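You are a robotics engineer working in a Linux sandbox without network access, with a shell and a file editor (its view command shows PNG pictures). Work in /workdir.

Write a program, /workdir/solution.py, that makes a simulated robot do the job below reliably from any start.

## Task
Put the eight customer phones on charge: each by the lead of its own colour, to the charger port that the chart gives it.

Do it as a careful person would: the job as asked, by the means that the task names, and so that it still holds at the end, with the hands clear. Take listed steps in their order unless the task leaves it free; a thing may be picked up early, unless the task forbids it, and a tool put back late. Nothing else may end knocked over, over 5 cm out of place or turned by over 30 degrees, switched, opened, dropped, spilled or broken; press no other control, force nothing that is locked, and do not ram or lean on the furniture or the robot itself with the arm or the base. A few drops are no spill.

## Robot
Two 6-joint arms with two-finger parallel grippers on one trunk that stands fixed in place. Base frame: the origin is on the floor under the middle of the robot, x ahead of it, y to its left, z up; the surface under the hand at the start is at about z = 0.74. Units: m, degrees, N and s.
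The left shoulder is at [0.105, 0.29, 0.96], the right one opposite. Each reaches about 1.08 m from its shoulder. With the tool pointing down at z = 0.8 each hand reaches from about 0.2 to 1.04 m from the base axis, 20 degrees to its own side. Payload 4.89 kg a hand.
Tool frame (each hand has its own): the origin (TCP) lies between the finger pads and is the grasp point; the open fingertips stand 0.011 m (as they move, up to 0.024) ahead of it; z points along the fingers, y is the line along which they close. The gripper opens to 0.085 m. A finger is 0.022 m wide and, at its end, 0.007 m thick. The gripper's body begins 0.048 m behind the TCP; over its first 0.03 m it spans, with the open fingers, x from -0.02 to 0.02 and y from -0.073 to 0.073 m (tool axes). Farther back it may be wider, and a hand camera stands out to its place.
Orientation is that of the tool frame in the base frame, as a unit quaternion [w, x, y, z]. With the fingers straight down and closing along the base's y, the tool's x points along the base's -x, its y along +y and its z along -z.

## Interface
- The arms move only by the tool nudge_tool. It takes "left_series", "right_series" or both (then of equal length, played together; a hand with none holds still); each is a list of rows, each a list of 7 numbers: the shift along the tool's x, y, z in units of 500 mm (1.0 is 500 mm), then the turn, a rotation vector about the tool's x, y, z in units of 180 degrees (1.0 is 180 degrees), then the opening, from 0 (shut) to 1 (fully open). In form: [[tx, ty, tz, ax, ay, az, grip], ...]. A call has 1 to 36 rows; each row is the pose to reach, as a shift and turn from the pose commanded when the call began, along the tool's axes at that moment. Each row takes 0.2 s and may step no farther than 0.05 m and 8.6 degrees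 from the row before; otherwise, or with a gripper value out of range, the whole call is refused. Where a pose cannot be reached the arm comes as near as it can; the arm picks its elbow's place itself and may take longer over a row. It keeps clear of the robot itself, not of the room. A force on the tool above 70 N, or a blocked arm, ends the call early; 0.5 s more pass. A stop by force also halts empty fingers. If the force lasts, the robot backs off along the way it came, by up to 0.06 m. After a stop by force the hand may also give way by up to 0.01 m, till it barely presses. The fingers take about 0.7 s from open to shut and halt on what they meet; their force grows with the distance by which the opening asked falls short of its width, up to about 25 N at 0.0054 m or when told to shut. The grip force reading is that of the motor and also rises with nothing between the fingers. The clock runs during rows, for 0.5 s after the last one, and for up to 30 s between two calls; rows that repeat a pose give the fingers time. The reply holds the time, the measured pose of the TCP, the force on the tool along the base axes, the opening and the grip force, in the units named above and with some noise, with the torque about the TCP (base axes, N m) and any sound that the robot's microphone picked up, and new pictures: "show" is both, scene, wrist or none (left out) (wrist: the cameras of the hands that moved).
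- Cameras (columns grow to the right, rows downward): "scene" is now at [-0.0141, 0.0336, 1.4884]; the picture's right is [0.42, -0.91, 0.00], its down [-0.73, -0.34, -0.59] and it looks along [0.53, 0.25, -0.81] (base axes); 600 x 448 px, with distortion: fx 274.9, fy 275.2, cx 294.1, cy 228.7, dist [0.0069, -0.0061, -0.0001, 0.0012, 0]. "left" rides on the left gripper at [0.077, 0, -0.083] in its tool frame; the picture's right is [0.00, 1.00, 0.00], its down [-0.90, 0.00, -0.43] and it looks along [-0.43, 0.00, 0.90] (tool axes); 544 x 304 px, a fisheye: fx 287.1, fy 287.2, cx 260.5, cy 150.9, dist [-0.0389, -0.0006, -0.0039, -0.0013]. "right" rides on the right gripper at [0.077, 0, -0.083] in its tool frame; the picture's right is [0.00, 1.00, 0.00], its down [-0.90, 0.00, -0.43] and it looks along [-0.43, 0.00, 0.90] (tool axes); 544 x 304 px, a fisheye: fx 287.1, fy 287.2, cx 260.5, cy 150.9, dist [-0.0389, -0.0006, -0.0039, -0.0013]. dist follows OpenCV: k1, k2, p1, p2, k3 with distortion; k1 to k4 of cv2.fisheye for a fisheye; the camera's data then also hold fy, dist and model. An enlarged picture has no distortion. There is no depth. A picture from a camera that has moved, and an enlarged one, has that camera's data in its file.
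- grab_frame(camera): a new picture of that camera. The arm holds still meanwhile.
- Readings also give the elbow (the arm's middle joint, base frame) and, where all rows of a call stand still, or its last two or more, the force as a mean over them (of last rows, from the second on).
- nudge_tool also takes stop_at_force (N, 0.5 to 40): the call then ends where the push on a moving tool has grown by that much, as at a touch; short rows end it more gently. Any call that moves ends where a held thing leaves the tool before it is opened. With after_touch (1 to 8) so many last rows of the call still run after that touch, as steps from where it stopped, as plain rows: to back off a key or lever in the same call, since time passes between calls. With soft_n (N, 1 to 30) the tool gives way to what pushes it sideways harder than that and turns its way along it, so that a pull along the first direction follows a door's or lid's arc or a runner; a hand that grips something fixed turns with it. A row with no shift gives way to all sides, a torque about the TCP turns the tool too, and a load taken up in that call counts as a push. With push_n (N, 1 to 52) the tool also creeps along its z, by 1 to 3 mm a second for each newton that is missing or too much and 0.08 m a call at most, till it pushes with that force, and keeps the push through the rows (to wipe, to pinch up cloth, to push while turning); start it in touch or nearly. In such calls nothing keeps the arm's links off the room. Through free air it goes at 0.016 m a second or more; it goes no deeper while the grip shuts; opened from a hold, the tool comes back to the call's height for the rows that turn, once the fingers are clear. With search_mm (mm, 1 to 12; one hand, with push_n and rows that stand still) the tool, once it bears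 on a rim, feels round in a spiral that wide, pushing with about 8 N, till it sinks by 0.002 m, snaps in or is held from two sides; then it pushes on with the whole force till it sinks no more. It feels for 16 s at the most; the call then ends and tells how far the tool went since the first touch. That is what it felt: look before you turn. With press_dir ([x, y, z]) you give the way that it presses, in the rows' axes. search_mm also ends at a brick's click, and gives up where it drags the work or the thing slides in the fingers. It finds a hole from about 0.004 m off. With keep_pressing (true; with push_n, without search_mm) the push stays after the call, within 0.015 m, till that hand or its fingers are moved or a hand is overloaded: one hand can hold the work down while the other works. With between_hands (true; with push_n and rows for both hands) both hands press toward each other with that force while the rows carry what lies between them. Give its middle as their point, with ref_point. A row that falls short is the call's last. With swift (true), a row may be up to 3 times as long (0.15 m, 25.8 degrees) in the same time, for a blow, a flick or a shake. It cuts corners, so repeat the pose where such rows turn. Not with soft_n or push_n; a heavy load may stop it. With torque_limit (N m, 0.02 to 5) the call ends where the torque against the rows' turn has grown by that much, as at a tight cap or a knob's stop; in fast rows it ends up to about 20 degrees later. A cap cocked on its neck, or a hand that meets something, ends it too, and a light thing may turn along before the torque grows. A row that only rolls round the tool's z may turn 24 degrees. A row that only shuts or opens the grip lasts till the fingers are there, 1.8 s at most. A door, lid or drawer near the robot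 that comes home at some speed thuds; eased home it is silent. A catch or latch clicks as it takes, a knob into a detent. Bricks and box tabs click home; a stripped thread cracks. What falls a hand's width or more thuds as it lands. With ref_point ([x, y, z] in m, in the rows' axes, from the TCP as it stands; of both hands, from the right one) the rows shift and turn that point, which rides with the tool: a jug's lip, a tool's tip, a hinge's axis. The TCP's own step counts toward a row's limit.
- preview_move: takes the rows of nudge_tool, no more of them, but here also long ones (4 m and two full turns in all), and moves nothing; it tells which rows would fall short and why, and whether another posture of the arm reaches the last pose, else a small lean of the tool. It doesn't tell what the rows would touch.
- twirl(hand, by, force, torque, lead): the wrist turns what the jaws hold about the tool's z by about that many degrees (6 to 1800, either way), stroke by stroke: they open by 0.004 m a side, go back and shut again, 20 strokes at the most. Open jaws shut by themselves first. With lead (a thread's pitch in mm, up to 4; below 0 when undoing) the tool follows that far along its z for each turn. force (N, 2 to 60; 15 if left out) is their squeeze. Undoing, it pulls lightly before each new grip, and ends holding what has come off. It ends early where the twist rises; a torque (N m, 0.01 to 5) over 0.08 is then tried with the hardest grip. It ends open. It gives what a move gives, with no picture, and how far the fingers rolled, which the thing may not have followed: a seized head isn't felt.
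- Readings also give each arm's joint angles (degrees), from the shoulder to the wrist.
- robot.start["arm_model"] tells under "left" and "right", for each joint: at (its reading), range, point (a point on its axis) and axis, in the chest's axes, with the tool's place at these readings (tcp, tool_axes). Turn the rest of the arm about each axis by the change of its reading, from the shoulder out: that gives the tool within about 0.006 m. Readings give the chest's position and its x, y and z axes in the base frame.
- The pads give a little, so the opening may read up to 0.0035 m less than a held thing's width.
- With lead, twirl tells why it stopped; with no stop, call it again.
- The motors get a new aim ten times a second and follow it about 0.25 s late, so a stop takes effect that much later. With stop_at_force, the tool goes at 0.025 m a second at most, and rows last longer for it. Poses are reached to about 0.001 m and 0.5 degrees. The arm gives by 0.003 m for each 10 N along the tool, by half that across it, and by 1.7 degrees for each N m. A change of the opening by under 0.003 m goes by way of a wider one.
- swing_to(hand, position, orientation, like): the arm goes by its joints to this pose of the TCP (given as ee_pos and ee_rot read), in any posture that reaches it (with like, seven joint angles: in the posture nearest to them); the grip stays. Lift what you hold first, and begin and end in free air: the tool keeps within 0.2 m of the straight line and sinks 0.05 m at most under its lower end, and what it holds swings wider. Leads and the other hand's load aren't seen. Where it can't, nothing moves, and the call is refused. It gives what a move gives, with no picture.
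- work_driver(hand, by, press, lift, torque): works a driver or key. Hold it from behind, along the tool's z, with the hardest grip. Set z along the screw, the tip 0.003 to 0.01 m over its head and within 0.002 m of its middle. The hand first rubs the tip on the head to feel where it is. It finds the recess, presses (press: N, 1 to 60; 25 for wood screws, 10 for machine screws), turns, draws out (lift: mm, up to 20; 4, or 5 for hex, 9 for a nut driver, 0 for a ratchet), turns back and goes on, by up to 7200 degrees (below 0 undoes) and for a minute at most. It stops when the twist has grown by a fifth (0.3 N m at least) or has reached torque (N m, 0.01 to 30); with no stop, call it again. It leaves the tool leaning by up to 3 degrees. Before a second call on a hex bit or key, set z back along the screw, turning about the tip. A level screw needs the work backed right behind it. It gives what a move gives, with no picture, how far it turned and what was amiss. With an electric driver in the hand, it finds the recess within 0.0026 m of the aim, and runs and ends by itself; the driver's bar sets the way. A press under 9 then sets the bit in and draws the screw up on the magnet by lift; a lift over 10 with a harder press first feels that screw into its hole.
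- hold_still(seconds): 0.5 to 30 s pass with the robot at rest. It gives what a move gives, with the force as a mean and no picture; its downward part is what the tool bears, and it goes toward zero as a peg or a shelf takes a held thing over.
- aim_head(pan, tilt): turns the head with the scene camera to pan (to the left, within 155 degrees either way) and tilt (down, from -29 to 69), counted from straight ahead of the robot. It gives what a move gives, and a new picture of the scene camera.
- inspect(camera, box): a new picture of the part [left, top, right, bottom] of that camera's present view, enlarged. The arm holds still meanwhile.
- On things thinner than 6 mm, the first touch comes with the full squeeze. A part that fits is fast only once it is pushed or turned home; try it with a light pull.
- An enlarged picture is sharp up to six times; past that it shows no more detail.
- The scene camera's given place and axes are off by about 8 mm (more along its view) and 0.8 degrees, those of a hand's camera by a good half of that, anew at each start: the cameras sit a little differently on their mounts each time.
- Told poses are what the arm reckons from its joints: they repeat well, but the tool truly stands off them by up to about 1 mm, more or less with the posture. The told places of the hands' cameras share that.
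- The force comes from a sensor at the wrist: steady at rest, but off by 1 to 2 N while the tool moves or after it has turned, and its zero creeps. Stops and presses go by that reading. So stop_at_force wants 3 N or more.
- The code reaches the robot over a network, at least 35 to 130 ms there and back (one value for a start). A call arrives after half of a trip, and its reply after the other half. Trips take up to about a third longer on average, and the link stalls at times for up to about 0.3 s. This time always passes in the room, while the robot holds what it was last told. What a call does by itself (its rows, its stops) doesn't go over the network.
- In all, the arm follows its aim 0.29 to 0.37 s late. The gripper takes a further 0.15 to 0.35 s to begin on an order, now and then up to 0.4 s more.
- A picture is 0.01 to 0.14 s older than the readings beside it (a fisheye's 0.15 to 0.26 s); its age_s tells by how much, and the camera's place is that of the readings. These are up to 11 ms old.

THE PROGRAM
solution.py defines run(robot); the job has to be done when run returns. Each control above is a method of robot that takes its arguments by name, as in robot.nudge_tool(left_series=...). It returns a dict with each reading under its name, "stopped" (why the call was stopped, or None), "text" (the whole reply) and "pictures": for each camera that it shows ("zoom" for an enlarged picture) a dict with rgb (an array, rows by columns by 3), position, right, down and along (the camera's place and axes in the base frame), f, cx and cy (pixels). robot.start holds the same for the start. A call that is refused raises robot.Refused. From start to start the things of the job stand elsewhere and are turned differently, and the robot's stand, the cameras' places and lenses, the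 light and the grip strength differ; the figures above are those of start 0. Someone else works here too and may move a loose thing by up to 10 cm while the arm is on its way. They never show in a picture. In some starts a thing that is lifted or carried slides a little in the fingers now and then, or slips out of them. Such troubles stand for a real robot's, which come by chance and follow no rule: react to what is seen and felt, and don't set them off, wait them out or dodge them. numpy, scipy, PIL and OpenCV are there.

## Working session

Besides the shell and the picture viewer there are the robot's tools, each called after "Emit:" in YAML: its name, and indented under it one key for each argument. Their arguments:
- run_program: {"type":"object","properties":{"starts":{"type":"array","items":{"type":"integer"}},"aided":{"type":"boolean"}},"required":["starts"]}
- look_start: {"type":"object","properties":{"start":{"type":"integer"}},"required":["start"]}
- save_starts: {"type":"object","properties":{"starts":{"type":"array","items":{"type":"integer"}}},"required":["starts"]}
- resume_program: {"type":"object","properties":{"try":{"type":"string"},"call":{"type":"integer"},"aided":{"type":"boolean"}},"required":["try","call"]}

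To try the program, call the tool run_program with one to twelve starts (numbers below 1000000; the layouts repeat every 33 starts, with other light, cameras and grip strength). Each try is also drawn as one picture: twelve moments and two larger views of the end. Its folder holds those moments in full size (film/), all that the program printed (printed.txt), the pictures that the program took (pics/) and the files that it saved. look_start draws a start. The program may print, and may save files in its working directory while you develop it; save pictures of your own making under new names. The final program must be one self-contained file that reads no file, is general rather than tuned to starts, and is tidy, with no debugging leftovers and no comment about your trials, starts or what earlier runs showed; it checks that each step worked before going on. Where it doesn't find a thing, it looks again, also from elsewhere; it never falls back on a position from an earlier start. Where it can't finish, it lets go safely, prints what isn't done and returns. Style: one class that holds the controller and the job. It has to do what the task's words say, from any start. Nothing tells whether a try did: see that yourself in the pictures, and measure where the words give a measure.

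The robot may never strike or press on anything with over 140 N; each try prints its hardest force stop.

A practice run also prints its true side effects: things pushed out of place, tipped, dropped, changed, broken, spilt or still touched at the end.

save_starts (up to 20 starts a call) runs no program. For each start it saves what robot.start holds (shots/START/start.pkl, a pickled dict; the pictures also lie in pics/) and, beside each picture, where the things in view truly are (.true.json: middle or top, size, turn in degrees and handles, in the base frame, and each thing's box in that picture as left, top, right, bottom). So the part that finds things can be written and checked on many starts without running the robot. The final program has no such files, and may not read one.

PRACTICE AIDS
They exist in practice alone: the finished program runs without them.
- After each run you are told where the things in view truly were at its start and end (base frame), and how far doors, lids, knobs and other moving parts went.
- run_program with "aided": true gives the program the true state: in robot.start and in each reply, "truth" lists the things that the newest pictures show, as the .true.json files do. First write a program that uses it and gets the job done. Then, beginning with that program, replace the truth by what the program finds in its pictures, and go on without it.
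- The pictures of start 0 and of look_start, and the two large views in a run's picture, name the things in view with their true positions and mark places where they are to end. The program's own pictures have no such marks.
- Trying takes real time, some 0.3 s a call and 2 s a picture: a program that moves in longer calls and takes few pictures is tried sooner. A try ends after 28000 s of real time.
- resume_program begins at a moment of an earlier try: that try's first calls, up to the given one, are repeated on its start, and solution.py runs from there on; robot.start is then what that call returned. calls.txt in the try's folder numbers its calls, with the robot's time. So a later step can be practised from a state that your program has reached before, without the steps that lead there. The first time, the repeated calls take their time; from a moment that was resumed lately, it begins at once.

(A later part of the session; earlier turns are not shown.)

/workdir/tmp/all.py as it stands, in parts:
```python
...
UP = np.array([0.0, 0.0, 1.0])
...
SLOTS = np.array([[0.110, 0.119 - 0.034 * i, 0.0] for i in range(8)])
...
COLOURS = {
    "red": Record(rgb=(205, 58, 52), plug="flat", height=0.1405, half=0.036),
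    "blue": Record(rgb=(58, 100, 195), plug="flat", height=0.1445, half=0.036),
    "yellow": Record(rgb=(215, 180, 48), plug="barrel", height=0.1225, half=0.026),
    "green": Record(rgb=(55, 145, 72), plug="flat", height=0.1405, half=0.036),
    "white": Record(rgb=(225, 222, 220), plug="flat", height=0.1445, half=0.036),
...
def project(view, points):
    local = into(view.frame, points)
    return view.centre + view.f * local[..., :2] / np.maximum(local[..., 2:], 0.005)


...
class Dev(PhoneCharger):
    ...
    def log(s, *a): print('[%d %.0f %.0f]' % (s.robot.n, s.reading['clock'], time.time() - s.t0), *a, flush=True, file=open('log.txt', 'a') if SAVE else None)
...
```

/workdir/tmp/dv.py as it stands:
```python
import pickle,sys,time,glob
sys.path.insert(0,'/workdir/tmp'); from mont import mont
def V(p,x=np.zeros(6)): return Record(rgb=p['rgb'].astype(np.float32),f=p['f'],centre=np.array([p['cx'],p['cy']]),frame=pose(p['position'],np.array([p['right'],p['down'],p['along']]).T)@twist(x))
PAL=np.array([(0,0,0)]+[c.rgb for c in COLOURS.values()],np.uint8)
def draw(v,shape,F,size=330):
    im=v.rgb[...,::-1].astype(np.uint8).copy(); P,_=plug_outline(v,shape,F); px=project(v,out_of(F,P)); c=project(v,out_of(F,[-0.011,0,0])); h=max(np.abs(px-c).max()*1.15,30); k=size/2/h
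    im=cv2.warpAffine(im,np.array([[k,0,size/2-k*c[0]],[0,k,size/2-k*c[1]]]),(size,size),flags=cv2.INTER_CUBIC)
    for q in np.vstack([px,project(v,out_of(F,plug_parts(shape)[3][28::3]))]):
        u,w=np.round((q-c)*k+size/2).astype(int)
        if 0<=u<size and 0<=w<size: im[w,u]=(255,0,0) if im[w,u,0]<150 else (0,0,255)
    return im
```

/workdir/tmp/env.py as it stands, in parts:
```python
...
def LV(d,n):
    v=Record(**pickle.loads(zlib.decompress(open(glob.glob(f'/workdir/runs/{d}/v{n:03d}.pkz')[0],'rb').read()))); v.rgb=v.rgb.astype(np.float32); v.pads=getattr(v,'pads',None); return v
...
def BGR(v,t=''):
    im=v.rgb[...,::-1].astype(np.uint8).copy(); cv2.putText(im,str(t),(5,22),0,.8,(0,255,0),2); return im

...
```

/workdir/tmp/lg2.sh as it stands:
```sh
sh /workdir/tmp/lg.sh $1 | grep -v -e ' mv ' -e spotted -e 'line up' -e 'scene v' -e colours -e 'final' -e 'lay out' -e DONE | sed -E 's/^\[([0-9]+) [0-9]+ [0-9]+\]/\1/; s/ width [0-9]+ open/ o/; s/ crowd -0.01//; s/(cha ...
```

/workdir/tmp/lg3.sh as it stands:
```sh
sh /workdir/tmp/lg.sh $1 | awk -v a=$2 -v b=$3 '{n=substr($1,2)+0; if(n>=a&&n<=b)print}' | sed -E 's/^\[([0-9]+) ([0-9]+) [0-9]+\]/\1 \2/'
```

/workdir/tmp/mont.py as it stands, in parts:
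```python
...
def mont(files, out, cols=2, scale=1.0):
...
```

```bash
cd /workdir && cat tmp/t1.py tmp/t4.py tmp/t2.py; ls runs; for s in 1 7 14 27; do echo == $s; grep -h -e socket -e 'final' -e hold -e PUSH runs/011_start$s/log.txt; done
```

```text
exec(open('tmp/env.py').read())
d=sys.argv[1]; ns=[int(a) for a in sys.argv[4:]]
mont([BGR(LV(d,n),n) for n in ns],'tmp/a.png',int(sys.argv[2]),float(sys.argv[3]))
exec(open('tmp/env.py').read())
import re
ims=[]; S=int(sys.argv[1])
for d in sys.argv[2:]:
    ns=[int(x) for x in re.findall(r'\] scene v(\d+)',open(f'runs/{d}/log.txt').read())]
    ns[-1]=[int(x) for x in re.findall(r'final scene v(\d+)',open(f'runs/{d}/log.txt').read())][-1]
    for n in ns[-1:]:
        v=LV(d,n); c=project(v,np.array([0.06,0,0.1])); h=0.19*v.f/np.linalg.norm(v.frame[:3,3]-[.06,0,.1]); k=S/2/h
        im=cv2.warpAffine(BGR(v),np.array([[k,0,S/2-k*c[0]],[0,k,S/2-k*c[1]]]),(S,S),flags=cv2.INTER_CUBIC); cv2.putText(im,d[9:]+':%d'%n,(3,14),0,.5,(0,255,0),1); ims.append(im)
mont(ims,'tmp/a.png',2,1)
exec(open('tmp/env.py').read())
ims=[]
for a in sys.argv[3:]:
    d,ns=a.split(':'); M=pickle.load(open(f'runs/{d}/marks.pkl','rb'))
    for n in map(int,ns.split(',')):
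        m=[m for m in M if n in m[0]][-1]; v=LV(d,n); im=draw(v,Record(**m[1]),m[2],int(sys.argv[2])); cv2.putText(im,d[9:]+':%d'%n,(3,14),0,.5,(0,255,0),1); ims.append(im)
mont(ims,'tmp/a.png',int(sys.argv[1]),1)
003_start0
004_start0
004_start1
004_start10
004_start11
004_start2
004_start3
004_start4
004_start5
004_start6
004_start7
004_start8
004_start9
005_start0
006_start0
007_start0
008_start0
008_start1
008_start5
008_start8
009_start0
009_start1
009_start5
009_start8
010_start0
010_start1
010_start12
010_start5
011_start1
011_start14
011_start27
011_start7
== 1
[43 76 142] hold v15 (-0.2 -0.5 -0.0 | 0.4 -1.4 0.5) 0.94 0.94 n1
[46 83 155] PUSH True calls 3 (1.2 0.3 -0.2 | -0.3 1.2 -0.4)
[74 125 235] hold v22 (0.4 -0.5 0.2 | -0.3 -0.1 -0.5) 0.95 0.95 n1
[75 125 236] socket red v23
[77 127 241] socket red v24
[117 202 395] socket red v25
[118 202 397] hold v26 (0.0 0.0 0.0 | 31.0 0.0 0.0) 0.63 0.66 n21
[122 227 473] PUSH False calls 4 (-5.6 -6.7 -0.4 | 1.7 -0.2 0.4)
[124 229 483] hold v27 (-0.7 0.0 0.1 | -0.7 -0.8 0.8) 0.82 0.82 n21
[141 259 551] hold v31 (-0.6 0.0 1.5 | 7.1 0.4 -1.2) 0.52 0.83 n21
[142 259 553] socket red v32
[145 267 573] PUSH True calls 3 (0.2 0.3 -0.3 | -0.0 -0.1 -1.3)
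[172 323 686] hold v38 (-0.1 -1.3 0.7 | -0.6 -3.1 0.1) 0.71 0.93 n8
[189 356 766] hold v42 (-0.5 -0.3 -0.8 | 0.4 -0.7 1.1) 0.78 0.92 n5
[192 363 780] PUSH True calls 3 (1.0 0.1 -0.1 | 0.3 0.9 -0.1)
[206 387 825] hold v46 (0.9 -1.8 -0.2 | 0.5 0.7 1.1) 0.42 0.79 n21
[207 387 827] socket blue v47
[209 389 833] socket blue v48
[213 403 877] PUSH True calls 4 (0.2 -2.4 -3.6 | 1.4 3.2 -6.8)
[237 453 980] hold v53 (1.1 -0.3 -0.1 | 0.7 -2.7 1.3) 0.95 0.95 n1
[239 458 992] PUSH True calls 2 (-0.7 0.2 0.3 | 0.3 0.1 0.1)
[253 480 1051] hold v57 (-0.3 -1.8 -0.7 | 1.1 1.4 -0.4) 0.77 0.91 n8
[254 480 1053] socket yellow v58
[256 482 1061] socket yellow v59
[296 557 1341] socket yellow v60
[297 557 1343] hold v61 (-0.2 -0.3 0.0 | 1.4 -0.2 -0.5) 0.83 0.83 n21
[299 562 1360] PUSH True calls 2 (0.6 0.0 -0.1 | -0.4 0.0 -0.4)
[303 569 1379] final scene v62
== 7
[46 78 144] hold v16 (0.2 0.1 -0.0 | 0.8 -0.3 -0.6) 0.94 0.94 n1
[48 82 155] PUSH True calls 2 (0.6 -0.1 -0.1 | 0.1 -0.5 -0.2)
[62 106 196] hold v20 (-0.2 -0.5 0.2 | -0.4 -0.4 -0.1) 0.93 0.93 n1
[63 106 198] socket red v21
[65 107 202] socket red v22
[105 181 368] socket red v23
[106 181 369] hold v24 (-0.2 0.0 -0.1 | -0.3 1.1 0.0) 0.87 0.87 n1
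[108 185 378] PUSH True calls 2 (-1.9 -0.0 -0.1 | 0.1 0.5 0.2)
[133 231 485] hold v29 (-0.4 0.4 1.4 | -0.9 -1.7 0.9) 0.95 0.95 n1
[136 238 500] PUSH True calls 3 (0.6 0.2 -0.1 | 0.1 1.5 -0.1)
[175 296 615] hold v39 (-0.5 -0.2 0.5 | 14.3 -1.0 1.8) 0.82 0.88 n21
[214 372 774] hold v50 (-0.4 0.0 0.2 | 0.2 -2.2 0.4) 0.96 0.96 n1
[217 379 788] PUSH True calls 3 (0.7 -0.2 0.2 | -0.3 1.2 -0.2)
[231 400 831] hold v54 (-0.3 -0.0 -0.1 | -0.2 0.4 0.6) 0.84 0.84 n21
[232 400 833] socket blue v55
[234 402 837] socket blue v56
[238 421 890] PUSH True calls 4 (-0.1 1.1 -3.8 | -0.9 -1.5 -2.1)
[250 445 938] hold v59 (-0.1 0.3 -1.1 | -0.1 2.0 0.7) 0.81 0.87 n21
[253 452 957] PUSH True calls 3 (0.8 -0.5 -0.4 | 0.1 1.6 0.2)
[267 475 1001] hold v63 (-0.3 -0.6 0.3 | 0.0 -0.5 -0.4) 0.89 0.89 n1
[269 478 1011] socket yellow v64
[271 480 1017] socket yellow v65
[311 553 1263] socket yellow v66
[312 553 1265] hold v67 (0.6 0.3 -0.2 | -0.0 1.1 -0.2) 0.81 0.84 n21
[314 558 1281] PUSH True calls 2 (0.3 -0.1 -0.1 | 0.1 0.5 0.2)
[318 565 1296] final scene v68
== 14
[45 66 138] hold v16 (-0.5 1.0 0.6 | -2.2 -2.0 0.7) 0.83 0.91 n5
[48 73 155] PUSH True calls 3 (0.0 0.2 0.3 | -0.3 1.6 0.3)
[62 96 201] hold v20 (0.4 -0.6 -1.5 | 1.2 -1.0 -0.0) 0.81 0.92 n9
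[63 96 203] socket red v21
[65 98 208] socket red v22
[123 204 437] hold v31 (-0.1 0.2 0.0 | 0.7 -1.3 -1.3) 0.82 0.82 n21
[125 209 450] PUSH True calls 2 (-1.2 -0.4 0.2 | 0.2 -0.1 0.1)
[141 231 497] hold v36 (0.3 0.5 0.4 | 0.0 0.1 -0.9) 0.94 0.94 n1
[142 231 498] socket blue v37
[144 232 503] socket blue v38
[146 236 512] PUSH True calls 2 (-2.7 0.9 -0.3 | -0.3 -0.1 -0.1)
[174 285 643] hold v45 (2.0 -0.1 0.0 | 0.1 -0.4 1.1) 0.83 0.84 n21
[177 292 662] PUSH True calls 3 (0.8 -0.8 -0.1 | -0.4 1.1 0.2)
[191 315 708] hold v49 (-0.9 -0.4 -0.6 | -0.5 0.1 -0.4) 0.87 0.87 n1
[192 315 710] socket yellow v50
[194 317 716] socket yellow v51
[234 388 881] socket yellow v52
[235 388 883] hold v53 (0.0 -0.0 0.0 | 0.0 0.0 0.0) 0.55 0.67 n21
[237 392 897] PUSH True calls 2 (-0.7 0.6 -0.4 | -0.2 -0.2 -0.6)
[241 399 910] final scene v54
== 27
[43 71 143] hold v15 (0.6 -0.1 0.9 | -0.3 -2.5 -0.2) 0.95 0.95 n1
[46 78 159] PUSH True calls 3 (0.5 -0.2 -0.2 | -0.2 1.3 -0.2)
[60 102 203] hold v19 (0.2 -1.7 -0.1 | 9.7 -1.2 0.4) 0.82 0.94 n8
[61 102 204] socket red v20
[63 104 209] socket red v21
[145 246 508] hold v43 (1.1 0.1 0.9 | -0.7 -1.6 -0.2) 0.75 0.76 n21
[148 253 527] PUSH True calls 3 (2.6 0.2 -0.2 | 0.1 1.3 -0.1)
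[164 280 585] hold v48 (-0.7 -0.2 -0.7 | -0.6 1.8 0.0) 0.87 0.87 n1
[165 280 587] socket blue v49
[167 281 592] socket blue v50
[169 285 605] PUSH True calls 2 (-0.5 0.2 0.2 | 0.2 0.1 0.3)
[194 333 708] hold v55 (0.5 0.0 0.5 | -0.6 -4.1 -0.0) 0.92 0.92 n1
[197 340 728] PUSH True calls 3 (0.5 0.1 -0.3 | 0.0 0.9 -0.0)
[211 361 774] hold v59 (-0.7 -0.3 0.2 | -0.1 -0.4 0.6) 0.87 0.87 n1
[213 364 785] socket yellow v60
[215 365 793] socket yellow v61
[255 439 1020] socket yellow v62
[256 439 1022] hold v63 (0.0 0.0 0.0 | -0.0 -0.0 -0.0) 0.65 0.71 n21
[258 444 1032] PUSH True calls 2 (-0.0 0.2 -0.0 | 0.3 -0.0 -0.0)
[262 453 1046] final scene v64
```

```bash
cd /workdir && cat > tmp/t6.py <<'E'
exec(open('tmp/env.py').read())
# python tmp/t6.py cols size RUN:n,n ...   plain views
ims=[]; S=int(sys.argv[2])
for a in sys.argv[3:]:
    d,ns=a.split(':')
    for n in map(int,ns.split(',')):
        v=LV(d,n); im=cv2.resize(v.rgb[...,::-1].astype(np.uint8),(S,S),interpolation=cv2.INTER_CUBIC); cv2.putText(im,d[9:]+':%d'%n,(3,14),0,.5,(0,255,0),1); ims.append(im)
mont(ims,'tmp/a.png',int(sys.argv[1]),1)
E
python tmp/t6.py 2 560 011_start1:62 011_start7:68 011_start14:54 011_start27:64
```

```text
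(no output)
```

View /workdir/tmp/a.png

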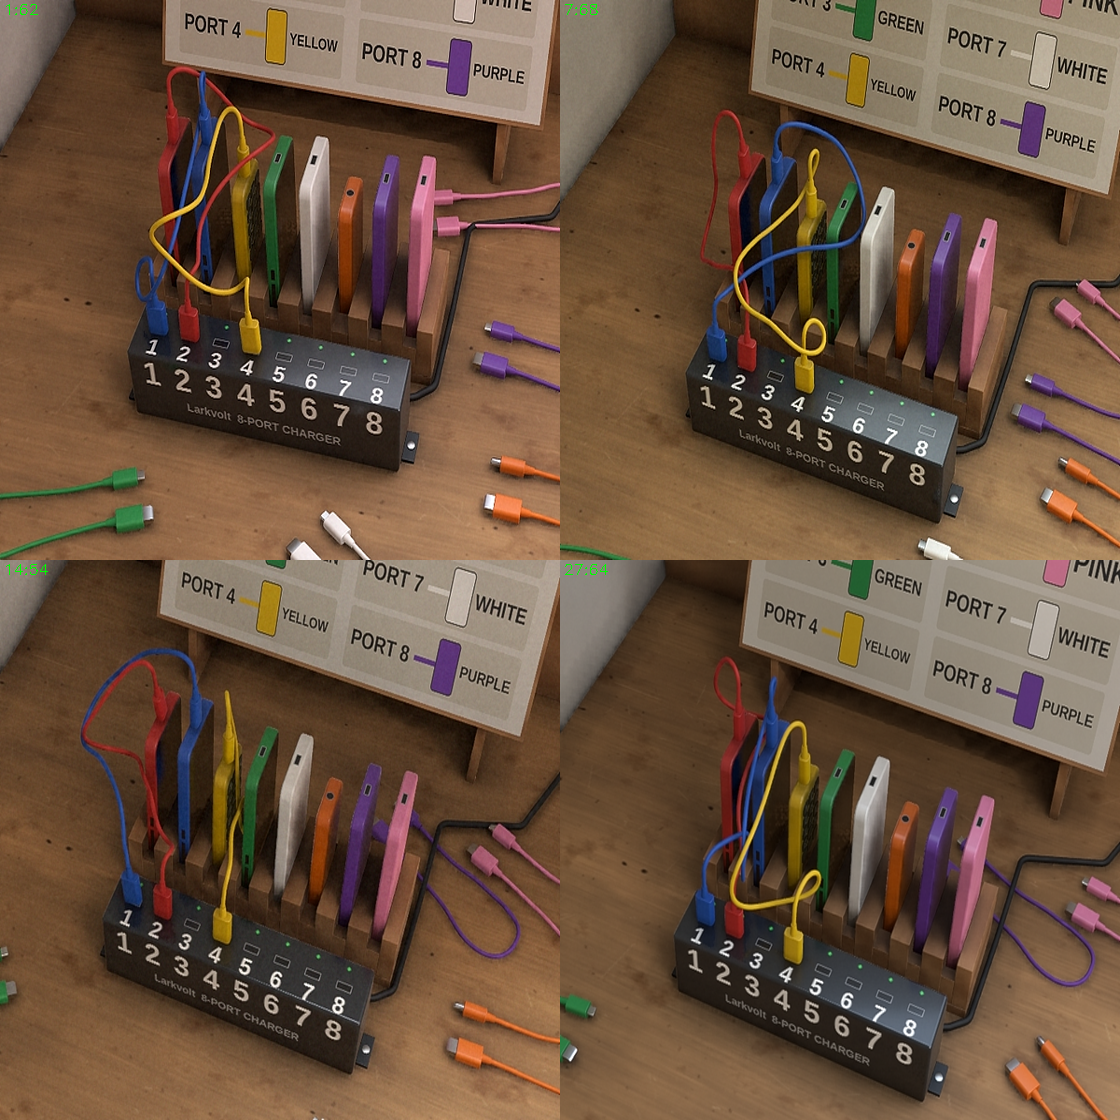

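```bash
cd /workdir && cat > tmp/t7.py <<'E'
exec(open('tmp/env.py').read())
import re
ims=[]; S=380
for d in sys.argv[1:]:
    for c,n in re.findall(r'socket (\w+) v(\d+)',open(f'runs/{d}/log.txt').read()):
        v=LV(d,int(n)); i=list(COLOURS).index(c); p=SLOTS[i]+COLOURS[c].height*UP
        im=BGR(v); 
        for q in (p,p+[0.005,0,0],p-[0.005,0,0]):
            cv2.circle(im,tuple(project(v,q).round().astype(int)),2,(0,255,0),-1)
        im=cv2.resize(im,(S,S),interpolation=cv2.INTER_AREA); cv2.putText(im,d[9:]+':%s'%n,(3,14),0,.5,(0,255,0),1); ims.append(im)
mont(ims,'tmp/a.png',4,1)
E
python tmp/t7.py 011_start1 011_start14
```

```text
(no output)
```

View /workdir/tmp/a.png

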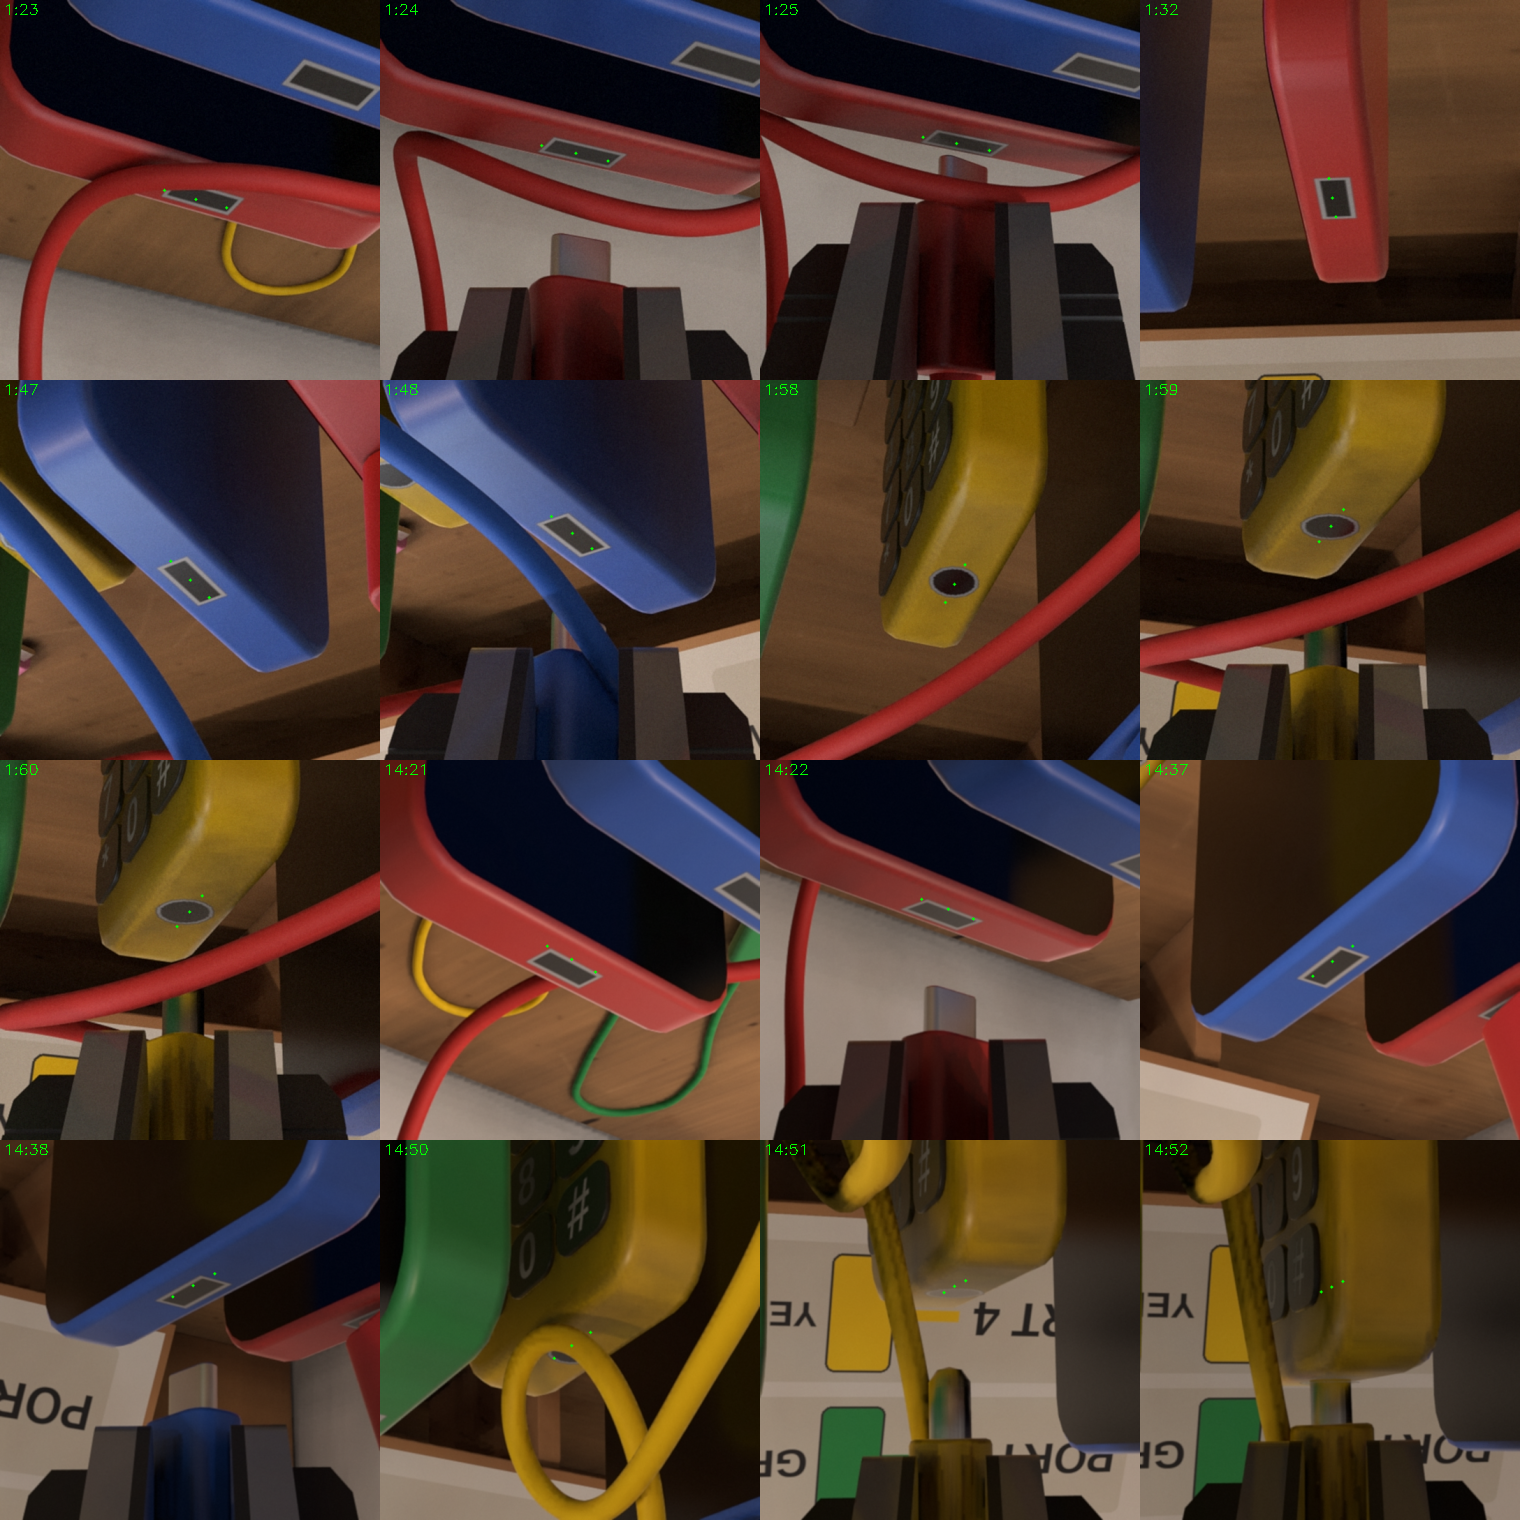

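```bash
cd /workdir && cat runs/0{08,09,10,11}_*/log.txt | grep ' mv ' | sed -E 's/.* w [0-9.]+ ?//' | sed -E 's/[0-9.]+/N/g' | sort | uniq -c | sort -rn | head -30; cat tmp/lg.sh; grep -n -A8 UNPLUG runs/010_*/log.txt | cut -c1-200 | head -40
```

```text
   2640 
     74 stopped in row N (left hand): the force on the tool changed by as much as was asked; the commanded pose now lies on the row's line, as far along as the tool got
     39 heard: snap stopped in row N (left hand): the force on the tool changed by as much as was asked; the commanded pose now lies on the row's line, as far along as the tool got
     33 heard: snap
      6 the left tool went since the first touch: [-N, N, -N] heard: snap stopped in row N (left hand): it sank and bears again, or is held from two sides; the commanded pose is now the measured one
      6 stopped in row N (left hand): the force on the tool changed by as much as was asked; the commanded pose now lies on the row's line, as far along as the tool got heard: snap stopped in row N (left hand): the force on the tool changed by as much as was asked; the commanded pose now lies on the row's line, as far along as the tool got
      5 the left tool went since the first touch: [-N, -N, -N] heard: snap stopped in row N (left hand): it sank and bears again, or is held from two sides; the commanded pose is now the measured one
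      5 stopped in row N (left hand): the force on the tool changed by as much as was asked; the commanded pose now lies on the row's line, as far along as the tool got stopped in row N (left hand): the force on the tool changed by as much as was asked; the commanded pose now lies on the row's line, as far along as the tool got
      4 the left tool went since the first touch: [N, N, -N] heard: snap stopped in row N (left hand): it sank and bears again, or is held from two sides; the commanded pose is now the measured one
      4 the left tool went since the first touch: [N, -N, -N]
      4 left hand out of reach, approached as far as the arm can: row N (row N: joint N at its end (N is at the shoulder); short by N m and N degrees)
      3 the left tool went since the first touch: [-N, N, -N]
      2 the left tool went since the first touch: [N, -N, -N] heard: snap stopped in row N (left hand): it sank and bears again, or is held from two sides; the commanded pose is now the measured one
      2 the left tool went since the first touch: [-N, -N, N]
      2 the left tool went since the first touch: [-N, -N, -N]
      2 heard: pop
      1 the left tool went since the first touch: [-N, -N, -N] stopped in row N (left hand): it sank and bears again, or is held from two sides; the commanded pose is now the measured one
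      1 stopped in row N (left hand): the held thing left the tool; the commanded pose is now the measured one
      1 stopped in row N (left hand): it sank and bears again, or is held from two sides; the commanded pose is now the measured one the left tool went since the first touch: [N, N, -N] heard: snap stopped in row N (left hand): it sank and bears again, or is held from two sides; the commanded pose is now the measured one
      1 stopped in row N (left hand): it sank and bears again, or is held from two sides; the commanded pose is now the measured one the left tool went since the first touch: [-N, N, -N] stopped in row N (left hand): it sank and bears again, or is held from two sides; the commanded pose is now the measured one
      1 stopped in row N (left hand): it sank and bears again, or is held from two sides; the commanded pose is now the measured one the left tool went since the first touch: [-N, -N, -N] stopped in row N (left hand): it sank and bears again, or is held from two sides; the commanded pose is now the measured one
      1 stopped in row N (left hand): it sank and bears again, or is held from two sides; the commanded pose is now the measured one the left tool went since the first touch: [-N, -N, -N] heard: snap stopped in row N (left hand): it sank and bears again, or is held from two sides; the commanded pose is now the measured one
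      1 left hand out of reach, approached as far as the arm can: row N, N (row N: joint N at its end (N is at the shoulder); short by N m and N degrees) the left tool went since the first touch: [-N, N, N]
      1 left hand out of reach, approached as far as the arm can: row N, N (row N: joint N at its end (N is at the shoulder); short by N m and N degrees) the left tool went since the first touch: [-N, N, -N]
      1 left hand out of reach, approached as far as the arm can: row N (row N: the arm would meet the robot's body; short by N m and N degrees)
      1 left hand out of reach, approached as far as the arm can: row N (row N: joint N at its end (N is at the shoulder); short by N m and N degrees) the left tool went since the first touch: [N, N, -N]
      1 heard: pop, thud
      1  the left tool went since the first touch: [-N, -N, -N]
# compact log view
f=$1; shift
grep -v adjust /workdir/runs/$f/log.txt | sed -E 's/stopped in row ([0-9]+) \((left|right) hand\): /S\1 /g; s/the force on the tool changed by as much as was asked/force/g; s/; the commanded pose now lies on the row.s line, as far along as the tool got//g; s/; the commanded pose is now the measured one//g; s/it sank and bears again, or is held from two sides/sank/g; s/the (left|right) tool went since the first touch/went/; s/  +/ /g' | cut -c1-230cat: 'runs/008_*/log.txt': No such file or directory
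```

```bash
cd /workdir && sh tmp/lg2.sh 010_start12 | sed -n '/===== pink/,$p' | head -40; sh tmp/lg2.sh 011_start27
```

```text
388 ===== pink
392 m106 (161 -206 3.5 | 132 0 -2) 0.88
396 m108 (161 -206 3.8 | 132 -0 -1) 0.91 ; GRIP d1 s65 x1 o 31 short 0.9 skew -1 cost 2.2 ; landing 190
402 hold v109 (1.1 -0.7 -0.0 | 1.4 -1.2 -2.5) 0.67 0.80 n25 ; PUSH True calls 3 (0.5 0.2 0.5 | 0.3 1.7 -0.4) ; survey [-0.19 -0.08 0. ] 110
413 m112 (-150 -103 5.7 | 179 0 125) 0.87 ; GRIP d1 s72 x1 o 25 short 2.9 skew 118 cost 6.7
417 hold v113 (0.0 0.0 0.0 | 0.0 -0.0 0.0) 0.58 0.71 n25
419 hold v114 (-0.1 -0.0 -0.1 | -18 0.5 0.1) 0.54 0.78 n25
419 TROUBLE it has shifted in the fingers ; survey [-0.2 -0.13 0. ] 115
430 m117 (-132 -118 6.0 | 172 -0 96) 0.80 ; GRIP d1 s65 x1 o 23 short 0.7 skew 96 cost 7.3
435 hold v118 (-0.6 1.2 0.7 | -5.0 -1.6 5.6) 0.80 0.85 n25 ; PUSH False calls 5 (-3.4 1.8 2.3 | 1.0 -0.5 -2.6)
442 hold v119 (0.0 0.0 0.0 | -0.0 0.0 0.0) 0.68 0.68 n25 ; PUSH False calls 5 (-3.2 0.6 -0.7 | 0.8 -0.5 -2.5)
448 TROUBLE its plug did not go into the socket ; survey [-0.2 -0.13 0. ] 120
459 m122 (-144 -111 5.2 | 172 -0 104) 0.96 ; GRIP d1 s80 x1 o 23 short 3.4 skew 97 cost 9.9
464 hold v123 (0.1 0.3 0.7 | -4.7 -1.5 0.4) 0.80 0.82 n25 ; PUSH False calls 4 (-4.5 -4.3 -0.7 | 1.0 0.1 -0.3)
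470 hold v124 (0.0 0.0 0.0 | -0.0 -0.0 -0.0) 0.61 0.61 n25 ; PUSH False calls 4 (-5.0 -0.6 -3.2 | 0.5 0.2 -0.7)
475 TROUBLE its plug did not go into the socket ; survey [-0.2 -0.14 0. ] 125
486 m127 (-145 -120 5.1 | 173 13 98) 0.92 ; GRIP d1 s58 x1 o 22 short 0.0 skew 91 cost 6.8
491 hold v128 (-1.4 -0.1 0.7 | 1.1 -0.4 -1.0) 0.90 0.90 n1 ; PUSH False calls 4 (-5.4 -2.0 -2.9 | -0.2 0.1 -0.6)
497 hold v129 (0.1 -0.4 0.4 | -6.8 -0.4 -1.1) 0.83 0.90 n11 ; PUSH False calls 4 (-4.4 -1.0 -2.6 | -0.9 0.5 -2.8)
502 TROUBLE its plug did not go into the socket ; survey [-0.2 -0.14 0. ] 130
513 m132 (-138 -113 5.9 | 166 6 97) 0.76 ; GRIP d1 s58 x1 o 23 short 0.0 skew 97 cost 6.0
518 hold v133 (0.3 -0.6 1.7 | -6.1 -0.1 -0.7) 0.45 0.92 n4 ; PUSH True calls 3 (-1.3 -1.3 0.1 | -0.1 -0.4 -1.8)
539 END seated 16 pics 143 real 2759 lay:grph lay:grph lay:grph lay:grph lay:grph lay:puph lay:puph lay:piph MISS:piph MISS:piph lay:piph MISS:piph MISS:piph lay:piph MISS:piph MISS:piph lay:piph

14 calibrated left (577 254 740 | 0.0 0.0 -0.2) (2.3 -1.1 -2.4 | -0.2 0.2 0.4) ; survey [-0.19 0. 0. ] 8
16 ===== red ; survey [-0.09 0.21 0. ] 9 ; survey [0.19 0.21 0. ] 10
24 m12 (236 164 4.8 | -84 -0 -0) 0.90 ; GRIP d0 s85 x1 o 31 crowd 0.00 flaw 0.0 skew -0 sw 0 cost 7.1
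37 m14 (-115 -56 3.5 | -96 11 -1) 0.90 ; GRIP d1 s42 x1 o 31 crowd 0.00 flaw 0.0 skew -1 sw 0 cost 0.4 ; landing 190
43 hold v15 (0.6 -0.1 0.9 | -0.3 -2.5 -0.2) 0.95 0.95 n1 ; PUSH True calls 3 (0.5 -0.2 -0.2 | -0.2 1.3 -0.2) ; survey [-0.19 0.04 0. ] 16
54 m18 (-173 66 5.6 | -166 1 44) 0.89 ; GRIP d1 s50 x1 o 25 crowd 0.00 flaw 0.0 skew 44 sw 0 cost 1.1
60 hold v19 (0.2 -1.7 -0.1 | 9.7 -1.2 0.4) 0.82 0.94 n8
61 socket red v20
63 socket red v21
73 ===== blue
78 m23 (151 202 7.0 | -16 -1 102) 0.55 ; GRIP None
82 m25 (144 198 6.3 | -150 40 -86) 0.00 ; GRIP None ; survey [0.19 0.24 0. ] 26
88 m28 (150 201 4.1 | -18 6 -1) 0.90
90 m29 (150 201 4.0 | -18 6 -0) 0.90 ; GRIP d0 s118 x-1 o 24 crowd 0.01 flaw 1.5 skew -0 sw 15 cost 10
92 TROUBLE a finger came down on something ; survey [0.15 0.2 0. ] 30
99 m32 (150 201 4.6 | -18 6 -1) 0.91
101 m33 (150 201 4.5 | -18 6 -2) 0.92 ; GRIP d0 s108 x-1 o 24 crowd 0.02 flaw 1.5 skew -2 sw 15 cost 10
103 TROUBLE a finger came down on something ; survey [0.15 0.2 0. ] 34
110 m36 (150 201 4.5 | -18 5 -1) 0.89
112 m37 (150 201 4.3 | -18 6 -2) 0.89 ; GRIP d0 s118 x-1 o 24 crowd 0.02 flaw 1.5 skew -2 sw 15 cost 10 ; survey [-0.21 0.17 0. ] 38
127 m40 (-207 233 4.0 | 68 1 1) 0.92 ; GRIP d0 s85 x-1 o 31 crowd 0.00 flaw 0.2 skew 1 sw 0 cost 7.4
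139 m42 (-180 195 3.7 | 76 1 0) 0.96 ; GRIP d1 s42 x-1 o 31 crowd 0.00 flaw 0.6 skew 0 sw 0 cost 1.1 ; landing 190
145 hold v43 (1.1 0.1 0.9 | -0.7 -1.6 -0.2) 0.75 0.76 n21 ; PUSH True calls 3 (2.6 0.2 -0.2 | 0.1 1.3 -0.1) ; survey [-0.19 0.07 0. ] 44
156 m46 (-163 66 4.1 | 176 -1 -14) 0.97
158 m47 (-163 66 4.2 | 176 -1 -14) 0.97 ; GRIP d1 s58 x1 o 27 crowd 0.00 flaw 1.4 skew -14 sw 0 cost 3.6
164 hold v48 (-0.7 -0.2 -0.7 | -0.6 1.8 0.0) 0.87 0.87 n1
165 socket blue v49
167 socket blue v50 ; PUSH True calls 2 (-0.5 0.2 0.2 | 0.2 0.1 0.3)
171 ===== yellow
175 m52 (50 181 4.5 | -93 -0 -0) 0.94 ; GRIP d0 s85 x1 o 31 crowd 0.00 flaw 0.1 skew -0 sw 0 cost 9.1
188 m54 (-235 0.7 4.1 | -88 11 -0) 0.90 ; GRIP d1 s30 x1 o 31 crowd 0.00 flaw 0.0 skew -0 sw 0 cost 0.7 ; landing 190
194 hold v55 (0.5 0.0 0.5 | -0.6 -4.1 -0.0) 0.92 0.92 n1 ; PUSH True calls 3 (0.5 0.1 -0.3 | 0.0 0.9 -0.0) ; survey [-0.19 -0.02 0. ] 56
205 m58 (-173 -40 4.5 | -165 7 60) 0.95 ; GRIP d1 s42 x1 o 24 crowd 0.00 flaw 0.0 skew 60 sw 0 cost 0.2
211 hold v59 (-0.7 -0.3 0.2 | -0.1 -0.4 0.6) 0.87 0.87 n1
213 socket yellow v60
215 socket yellow v61
255 socket yellow v62
256 hold v63 (0.0 0.0 0.0 | -0.0 -0.0 -0.0) 0.65 0.71 n21 ; PUSH True calls 2 (-0.0 0.2 -0.0 | 0.3 -0.0 -0.0)
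262 END seated 6 pics 64 real 1046 lay:blph
```

```bash
cd /workdir && grep -B3 -A2 'heard: pop' runs/0{09,10,11}_*/log.txt | cut -c1-220; grep -h "heard" runs/008_*/printed.txt | grep -v snap | cut -c1-200 | head
```

```text
runs/010_start0/log.txt-[315 567 1165]   mv l 3 (105.7 -70.9 149.9 | -91 52 8) err [-0.9 -1.4 -7. ] F [3.4 4.4 4.5] w 10.1 the left tool went since the first touch: [-0.0013, -0.001, 0.0001]
runs/010_start0/log.txt-[316 570 1174]   mv l 9 (105.4 -71.1 149.8 | -92 53 8) err [-0.3 -0.2 15.1] F [0.4 3.3 2.8] w 10.1 heard: snap stopped in row 8 (left hand): the force on the tool changed by as much as was asked; 
runs/010_start0/log.txt-[316 570 1174] PUSH False calls 6 (-3.2 -0.8 1.3 | 0.7 0.9 0.3)
runs/010_start0/log.txt:[317 572 1183]   mv l 7 (103.4 -99.7 187.8 | -97 49 -0) err [-1.1 -0.7 -0.9] F [-0.5  0.9  0.7] w 10.1 heard: pop
runs/010_start0/log.txt-[318 572 1184] hold v90 (2.5 -0.2 -0.2 | 1.6 -0.2 -0.3) 0.71 0.86 n25
runs/010_start0/log.txt-[319 574 1191]   mv l 6 (107.5 -70.0 160.7 | -89 52 8) err [ 0.3 -0.1 -0.1] F [-0.3 -0.3  0.2] w 10.1 
--
runs/010_start12/log.txt-[523 1034 2714]   mv l 3 (57.7 -121.3 179.3 | 1 -57 -0) err [ -0.1   0.1 -10.4] F [ 0.7  0.1 -0.6] w 16.5 
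runs/010_start12/log.txt-[523 1034 2714] DONE pink
runs/010_start12/log.txt-[524 1034 2716] scene v134
runs/010_start12/log.txt:[525 1039 2733]   mv l 19 (-246.9 23.4 640.0 | 0 0 0) err [ 0.9 -1.4  0.4] F [ 1.1  1.5 -1. ] w 16.5 heard: pop, thud
runs/010_start12/log.txt-[526 1039 2735] final scene v135
runs/010_start12/log.txt-[527 1039 2736] final scene v136
--
runs/011_start7/log.txt-[196 336 684]   mv l 14 (-47.0 105.2 115.6 | -2 -45 1) err [-0.3  0.3 -0.3] F [-0.6 -0.2 -0.2] w 22.7 
runs/011_start7/log.txt-[197 338 686]   mv l 5 (-18.5 105.7 86.8 | -2 -45 1) err [-0.2  0.7 -0.9] F [-0.3 -0.2 -0.2] w 22.7 
runs/011_start7/log.txt-[198 339 688]   mv l 1 (-18.5 105.8 86.8 | -2 -45 1) err [0.  0.1 0. ] F [-0.4  0.1 -0.7] w 17.3 
runs/011_start7/log.txt:[199 341 694]   mv l 8 (-18.3 104.9 110.3 | -2 -45 2) err [-0.  -0.1  0.6] F [ 0.4 -1.3 -0.5] w 17.3 heard: pop
runs/011_start7/log.txt-[200 343 698]   mv l 3 (-98.7 104.4 137.5 | -2 -45 2) err [-0.4 -0.6 -0.2] F [ 0.5 -0.4 -0.8] w 17.3 
runs/011_start7/log.txt-[200 343 698] lay out
```

```bash
cd /workdir && grep -h final runs/010_start{0,1,5,12}/log.txt | awk '{printf "%s:%s ",$5,$6}'; python tmp/t6.py 4 400 010_start12:135,136,137,138,140,141,142,143
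```

```text
scene:v112 scene:v113 scene:v114 scene:v115 scene:v116 hand:v117 hand:v118 hand:v119 hand:v120 scene:v161 scene:v162 scene:v163 scene:v164 scene:v165 hand:v166 hand:v167 hand:v168 hand:v169 scene:v155 scene:v156 scene:v157 scene:v158 scene:v159 hand:v160 hand:v161 hand:v162 scene:v135 scene:v136 scene:v137 scene:v138 scene:v139 hand:v140 hand:v141 hand:v142 hand:v143 
```

View /workdir/tmp/a.png

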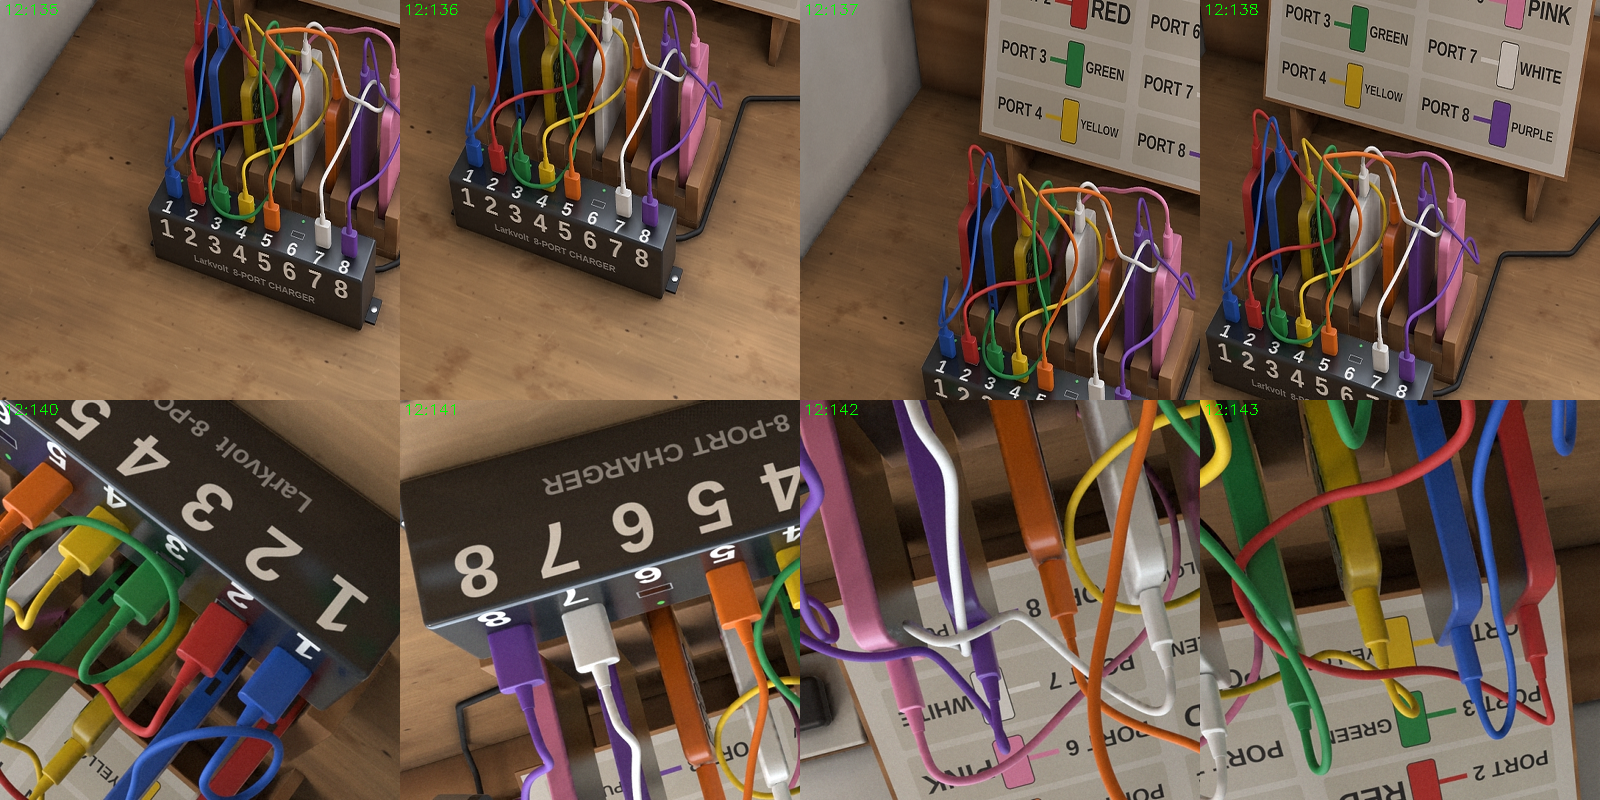

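```bash
cd /workdir && sh tmp/lg3.sh 011_start27 89 116 | grep -v -e spotted -e survey | cut -c1-150; python tmp/t6.py 5 320 011_start27:28,29 010_start12:118,119,123,124,128,129,133,134
```

```text
89 148 mv l 8 (157.8 203.8 73.7 | -3 24 -0) err [ 0.5 -0.2 0.2] F [-4. 5. 4.2] w 33.6 
90 148 measured [27, 28, 29] (150.5 201.3 4.0 | -18 6 -0) 0.90
90 148 GRIP phone left direct 0 slope 118 side -1 width 20 open 24 crowd 0.01 flaw 1.5 skew -0 sw 15 cost 10.4
91 150 mv l 2 (148.6 204.2 42.6 | -3 33 0) err [ 1. -0.1 0.6] F [-4.8 5.4 5.1] w 24.4 
92 152 mv l 4 (147.6 205.0 28.0 | -3 33 -0) err [0. 0.7 2. ] F [-4.2 5.3 12. ] w 24.4 
92 152 TROUBLE RuntimeError: a finger came down on something
93 153 mv l 2 (164.8 203.5 69.8 | -3 33 -0) err [-0.4 -0.6 -2.9] F [-4.4 5.1 4.9] w 24.4 
94 155 mv l 7 (198.8 211.7 299.9 | -1 16 9) err [ 1.8 -0.6 -0.1] F [-4. 4.7 4. ] w 85.1 
95 155 line up blue phone (149.3 200.7 5.0 | -19 0 0)
96 157 mv l 6 (217.5 263.2 93.7 | -22 14 10) err [-0.9 -0. -0.4] F [-3.7 5.7 4.5] w 37.2 
98 159 mv l 4 (132.3 206.8 75.2 | -20 -5 0) err [-0.4 0.3 0.7] F [-2.4 5.7 3. ] w 27.2 
99 159 measured [31, 32] (150.2 201.5 4.6 | -18 6 -1) 0.91
100 162 mv l 8 (157.0 203.3 73.1 | -3 24 0) err [ 0.1 -0.7 -0.4] F [-4.2 4.5 4.8] w 34.4 
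101 162 measured [31, 32, 33] (150.1 201.4 4.5 | -18 6 -2) 0.92
101 162 GRIP phone left direct 0 slope 108 side -1 width 20 open 24 crowd 0.02 flaw 1.5 skew -2 sw 15 cost 10.5
102 164 mv l 2 (144.4 205.5 42.3 | -3 24 -0) err [0.3 0.9 0.1] F [-4.7 4.7 4.2] w 24.4 
103 166 mv l 4 (145.2 204.1 29.6 | -3 24 -0) err [ 1.1 -0.5 3.4] F [-4.7 4.3 12.8] w 24.4 
103 166 TROUBLE RuntimeError: a finger came down on something
104 167 mv l 2 (156.4 203.1 73.8 | -3 23 0) err [-1.6 -0.3 -3.1] F [-3.8 5. 4.1] w 24.4 
105 170 mv l 9 (154.6 206.0 299.6 | -3 13 5) err [0.4 0.7 0.1] F [-3.7 5.2 3.7] w 85.1 
106 170 line up blue phone (149.0 201.1 5.0 | -19 0 0)
107 172 mv l 7 (223.6 235.6 109.1 | -45 0 13) err [ 0.1 -0.3 -0.2] F [-2.4 7.5 4.3] w 37.2 
109 175 mv l 6 (132.9 207.2 74.0 | -19 -5 0) err [ 0.4 0.3 -0.5] F [-3.4 6. 2.6] w 27.2 
110 175 measured [35, 36] (150.0 201.9 4.5 | -18 5 -1) 0.89
111 178 mv l 8 (164.4 203.8 70.2 | -3 33 -0) err [-0.2 -0.2 -0.5] F [-4.8 4.7 5.8] w 33.9 
112 178 measured [35, 36, 37] (150.2 201.7 4.3 | -18 6 -2) 0.89
112 178 GRIP phone left direct 0 slope 118 side -1 width 20 open 24 crowd 0.02 flaw 1.5 skew -2 sw 15 cost 10.6
113 180 mv l 2 (147.6 205.1 41.4 | -3 33 -0) err [ 0.4 0.4 -0.6] F [-4.4 4.9 5.5] w 24.1 
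114 182 mv l 4 (148.1 205.0 27.9 | -3 33 -0) err [0.9 0.3 1.9] F [-4.4 4.9 11.4] w 24.4 
115 183 mv l 1 (147.9 204.6 27.5 | -3 34 0) err [-0.2 -0.4 -0.4] F [-4.5 3. 11.2] w 13.7 
115 183 lay out
116 185 mv l 3 (165.0 203.5 69.1 | -3 34 0) err [-0.6 0. -3. ] F [-4.9 5.3 5.4] w 13.7 
```

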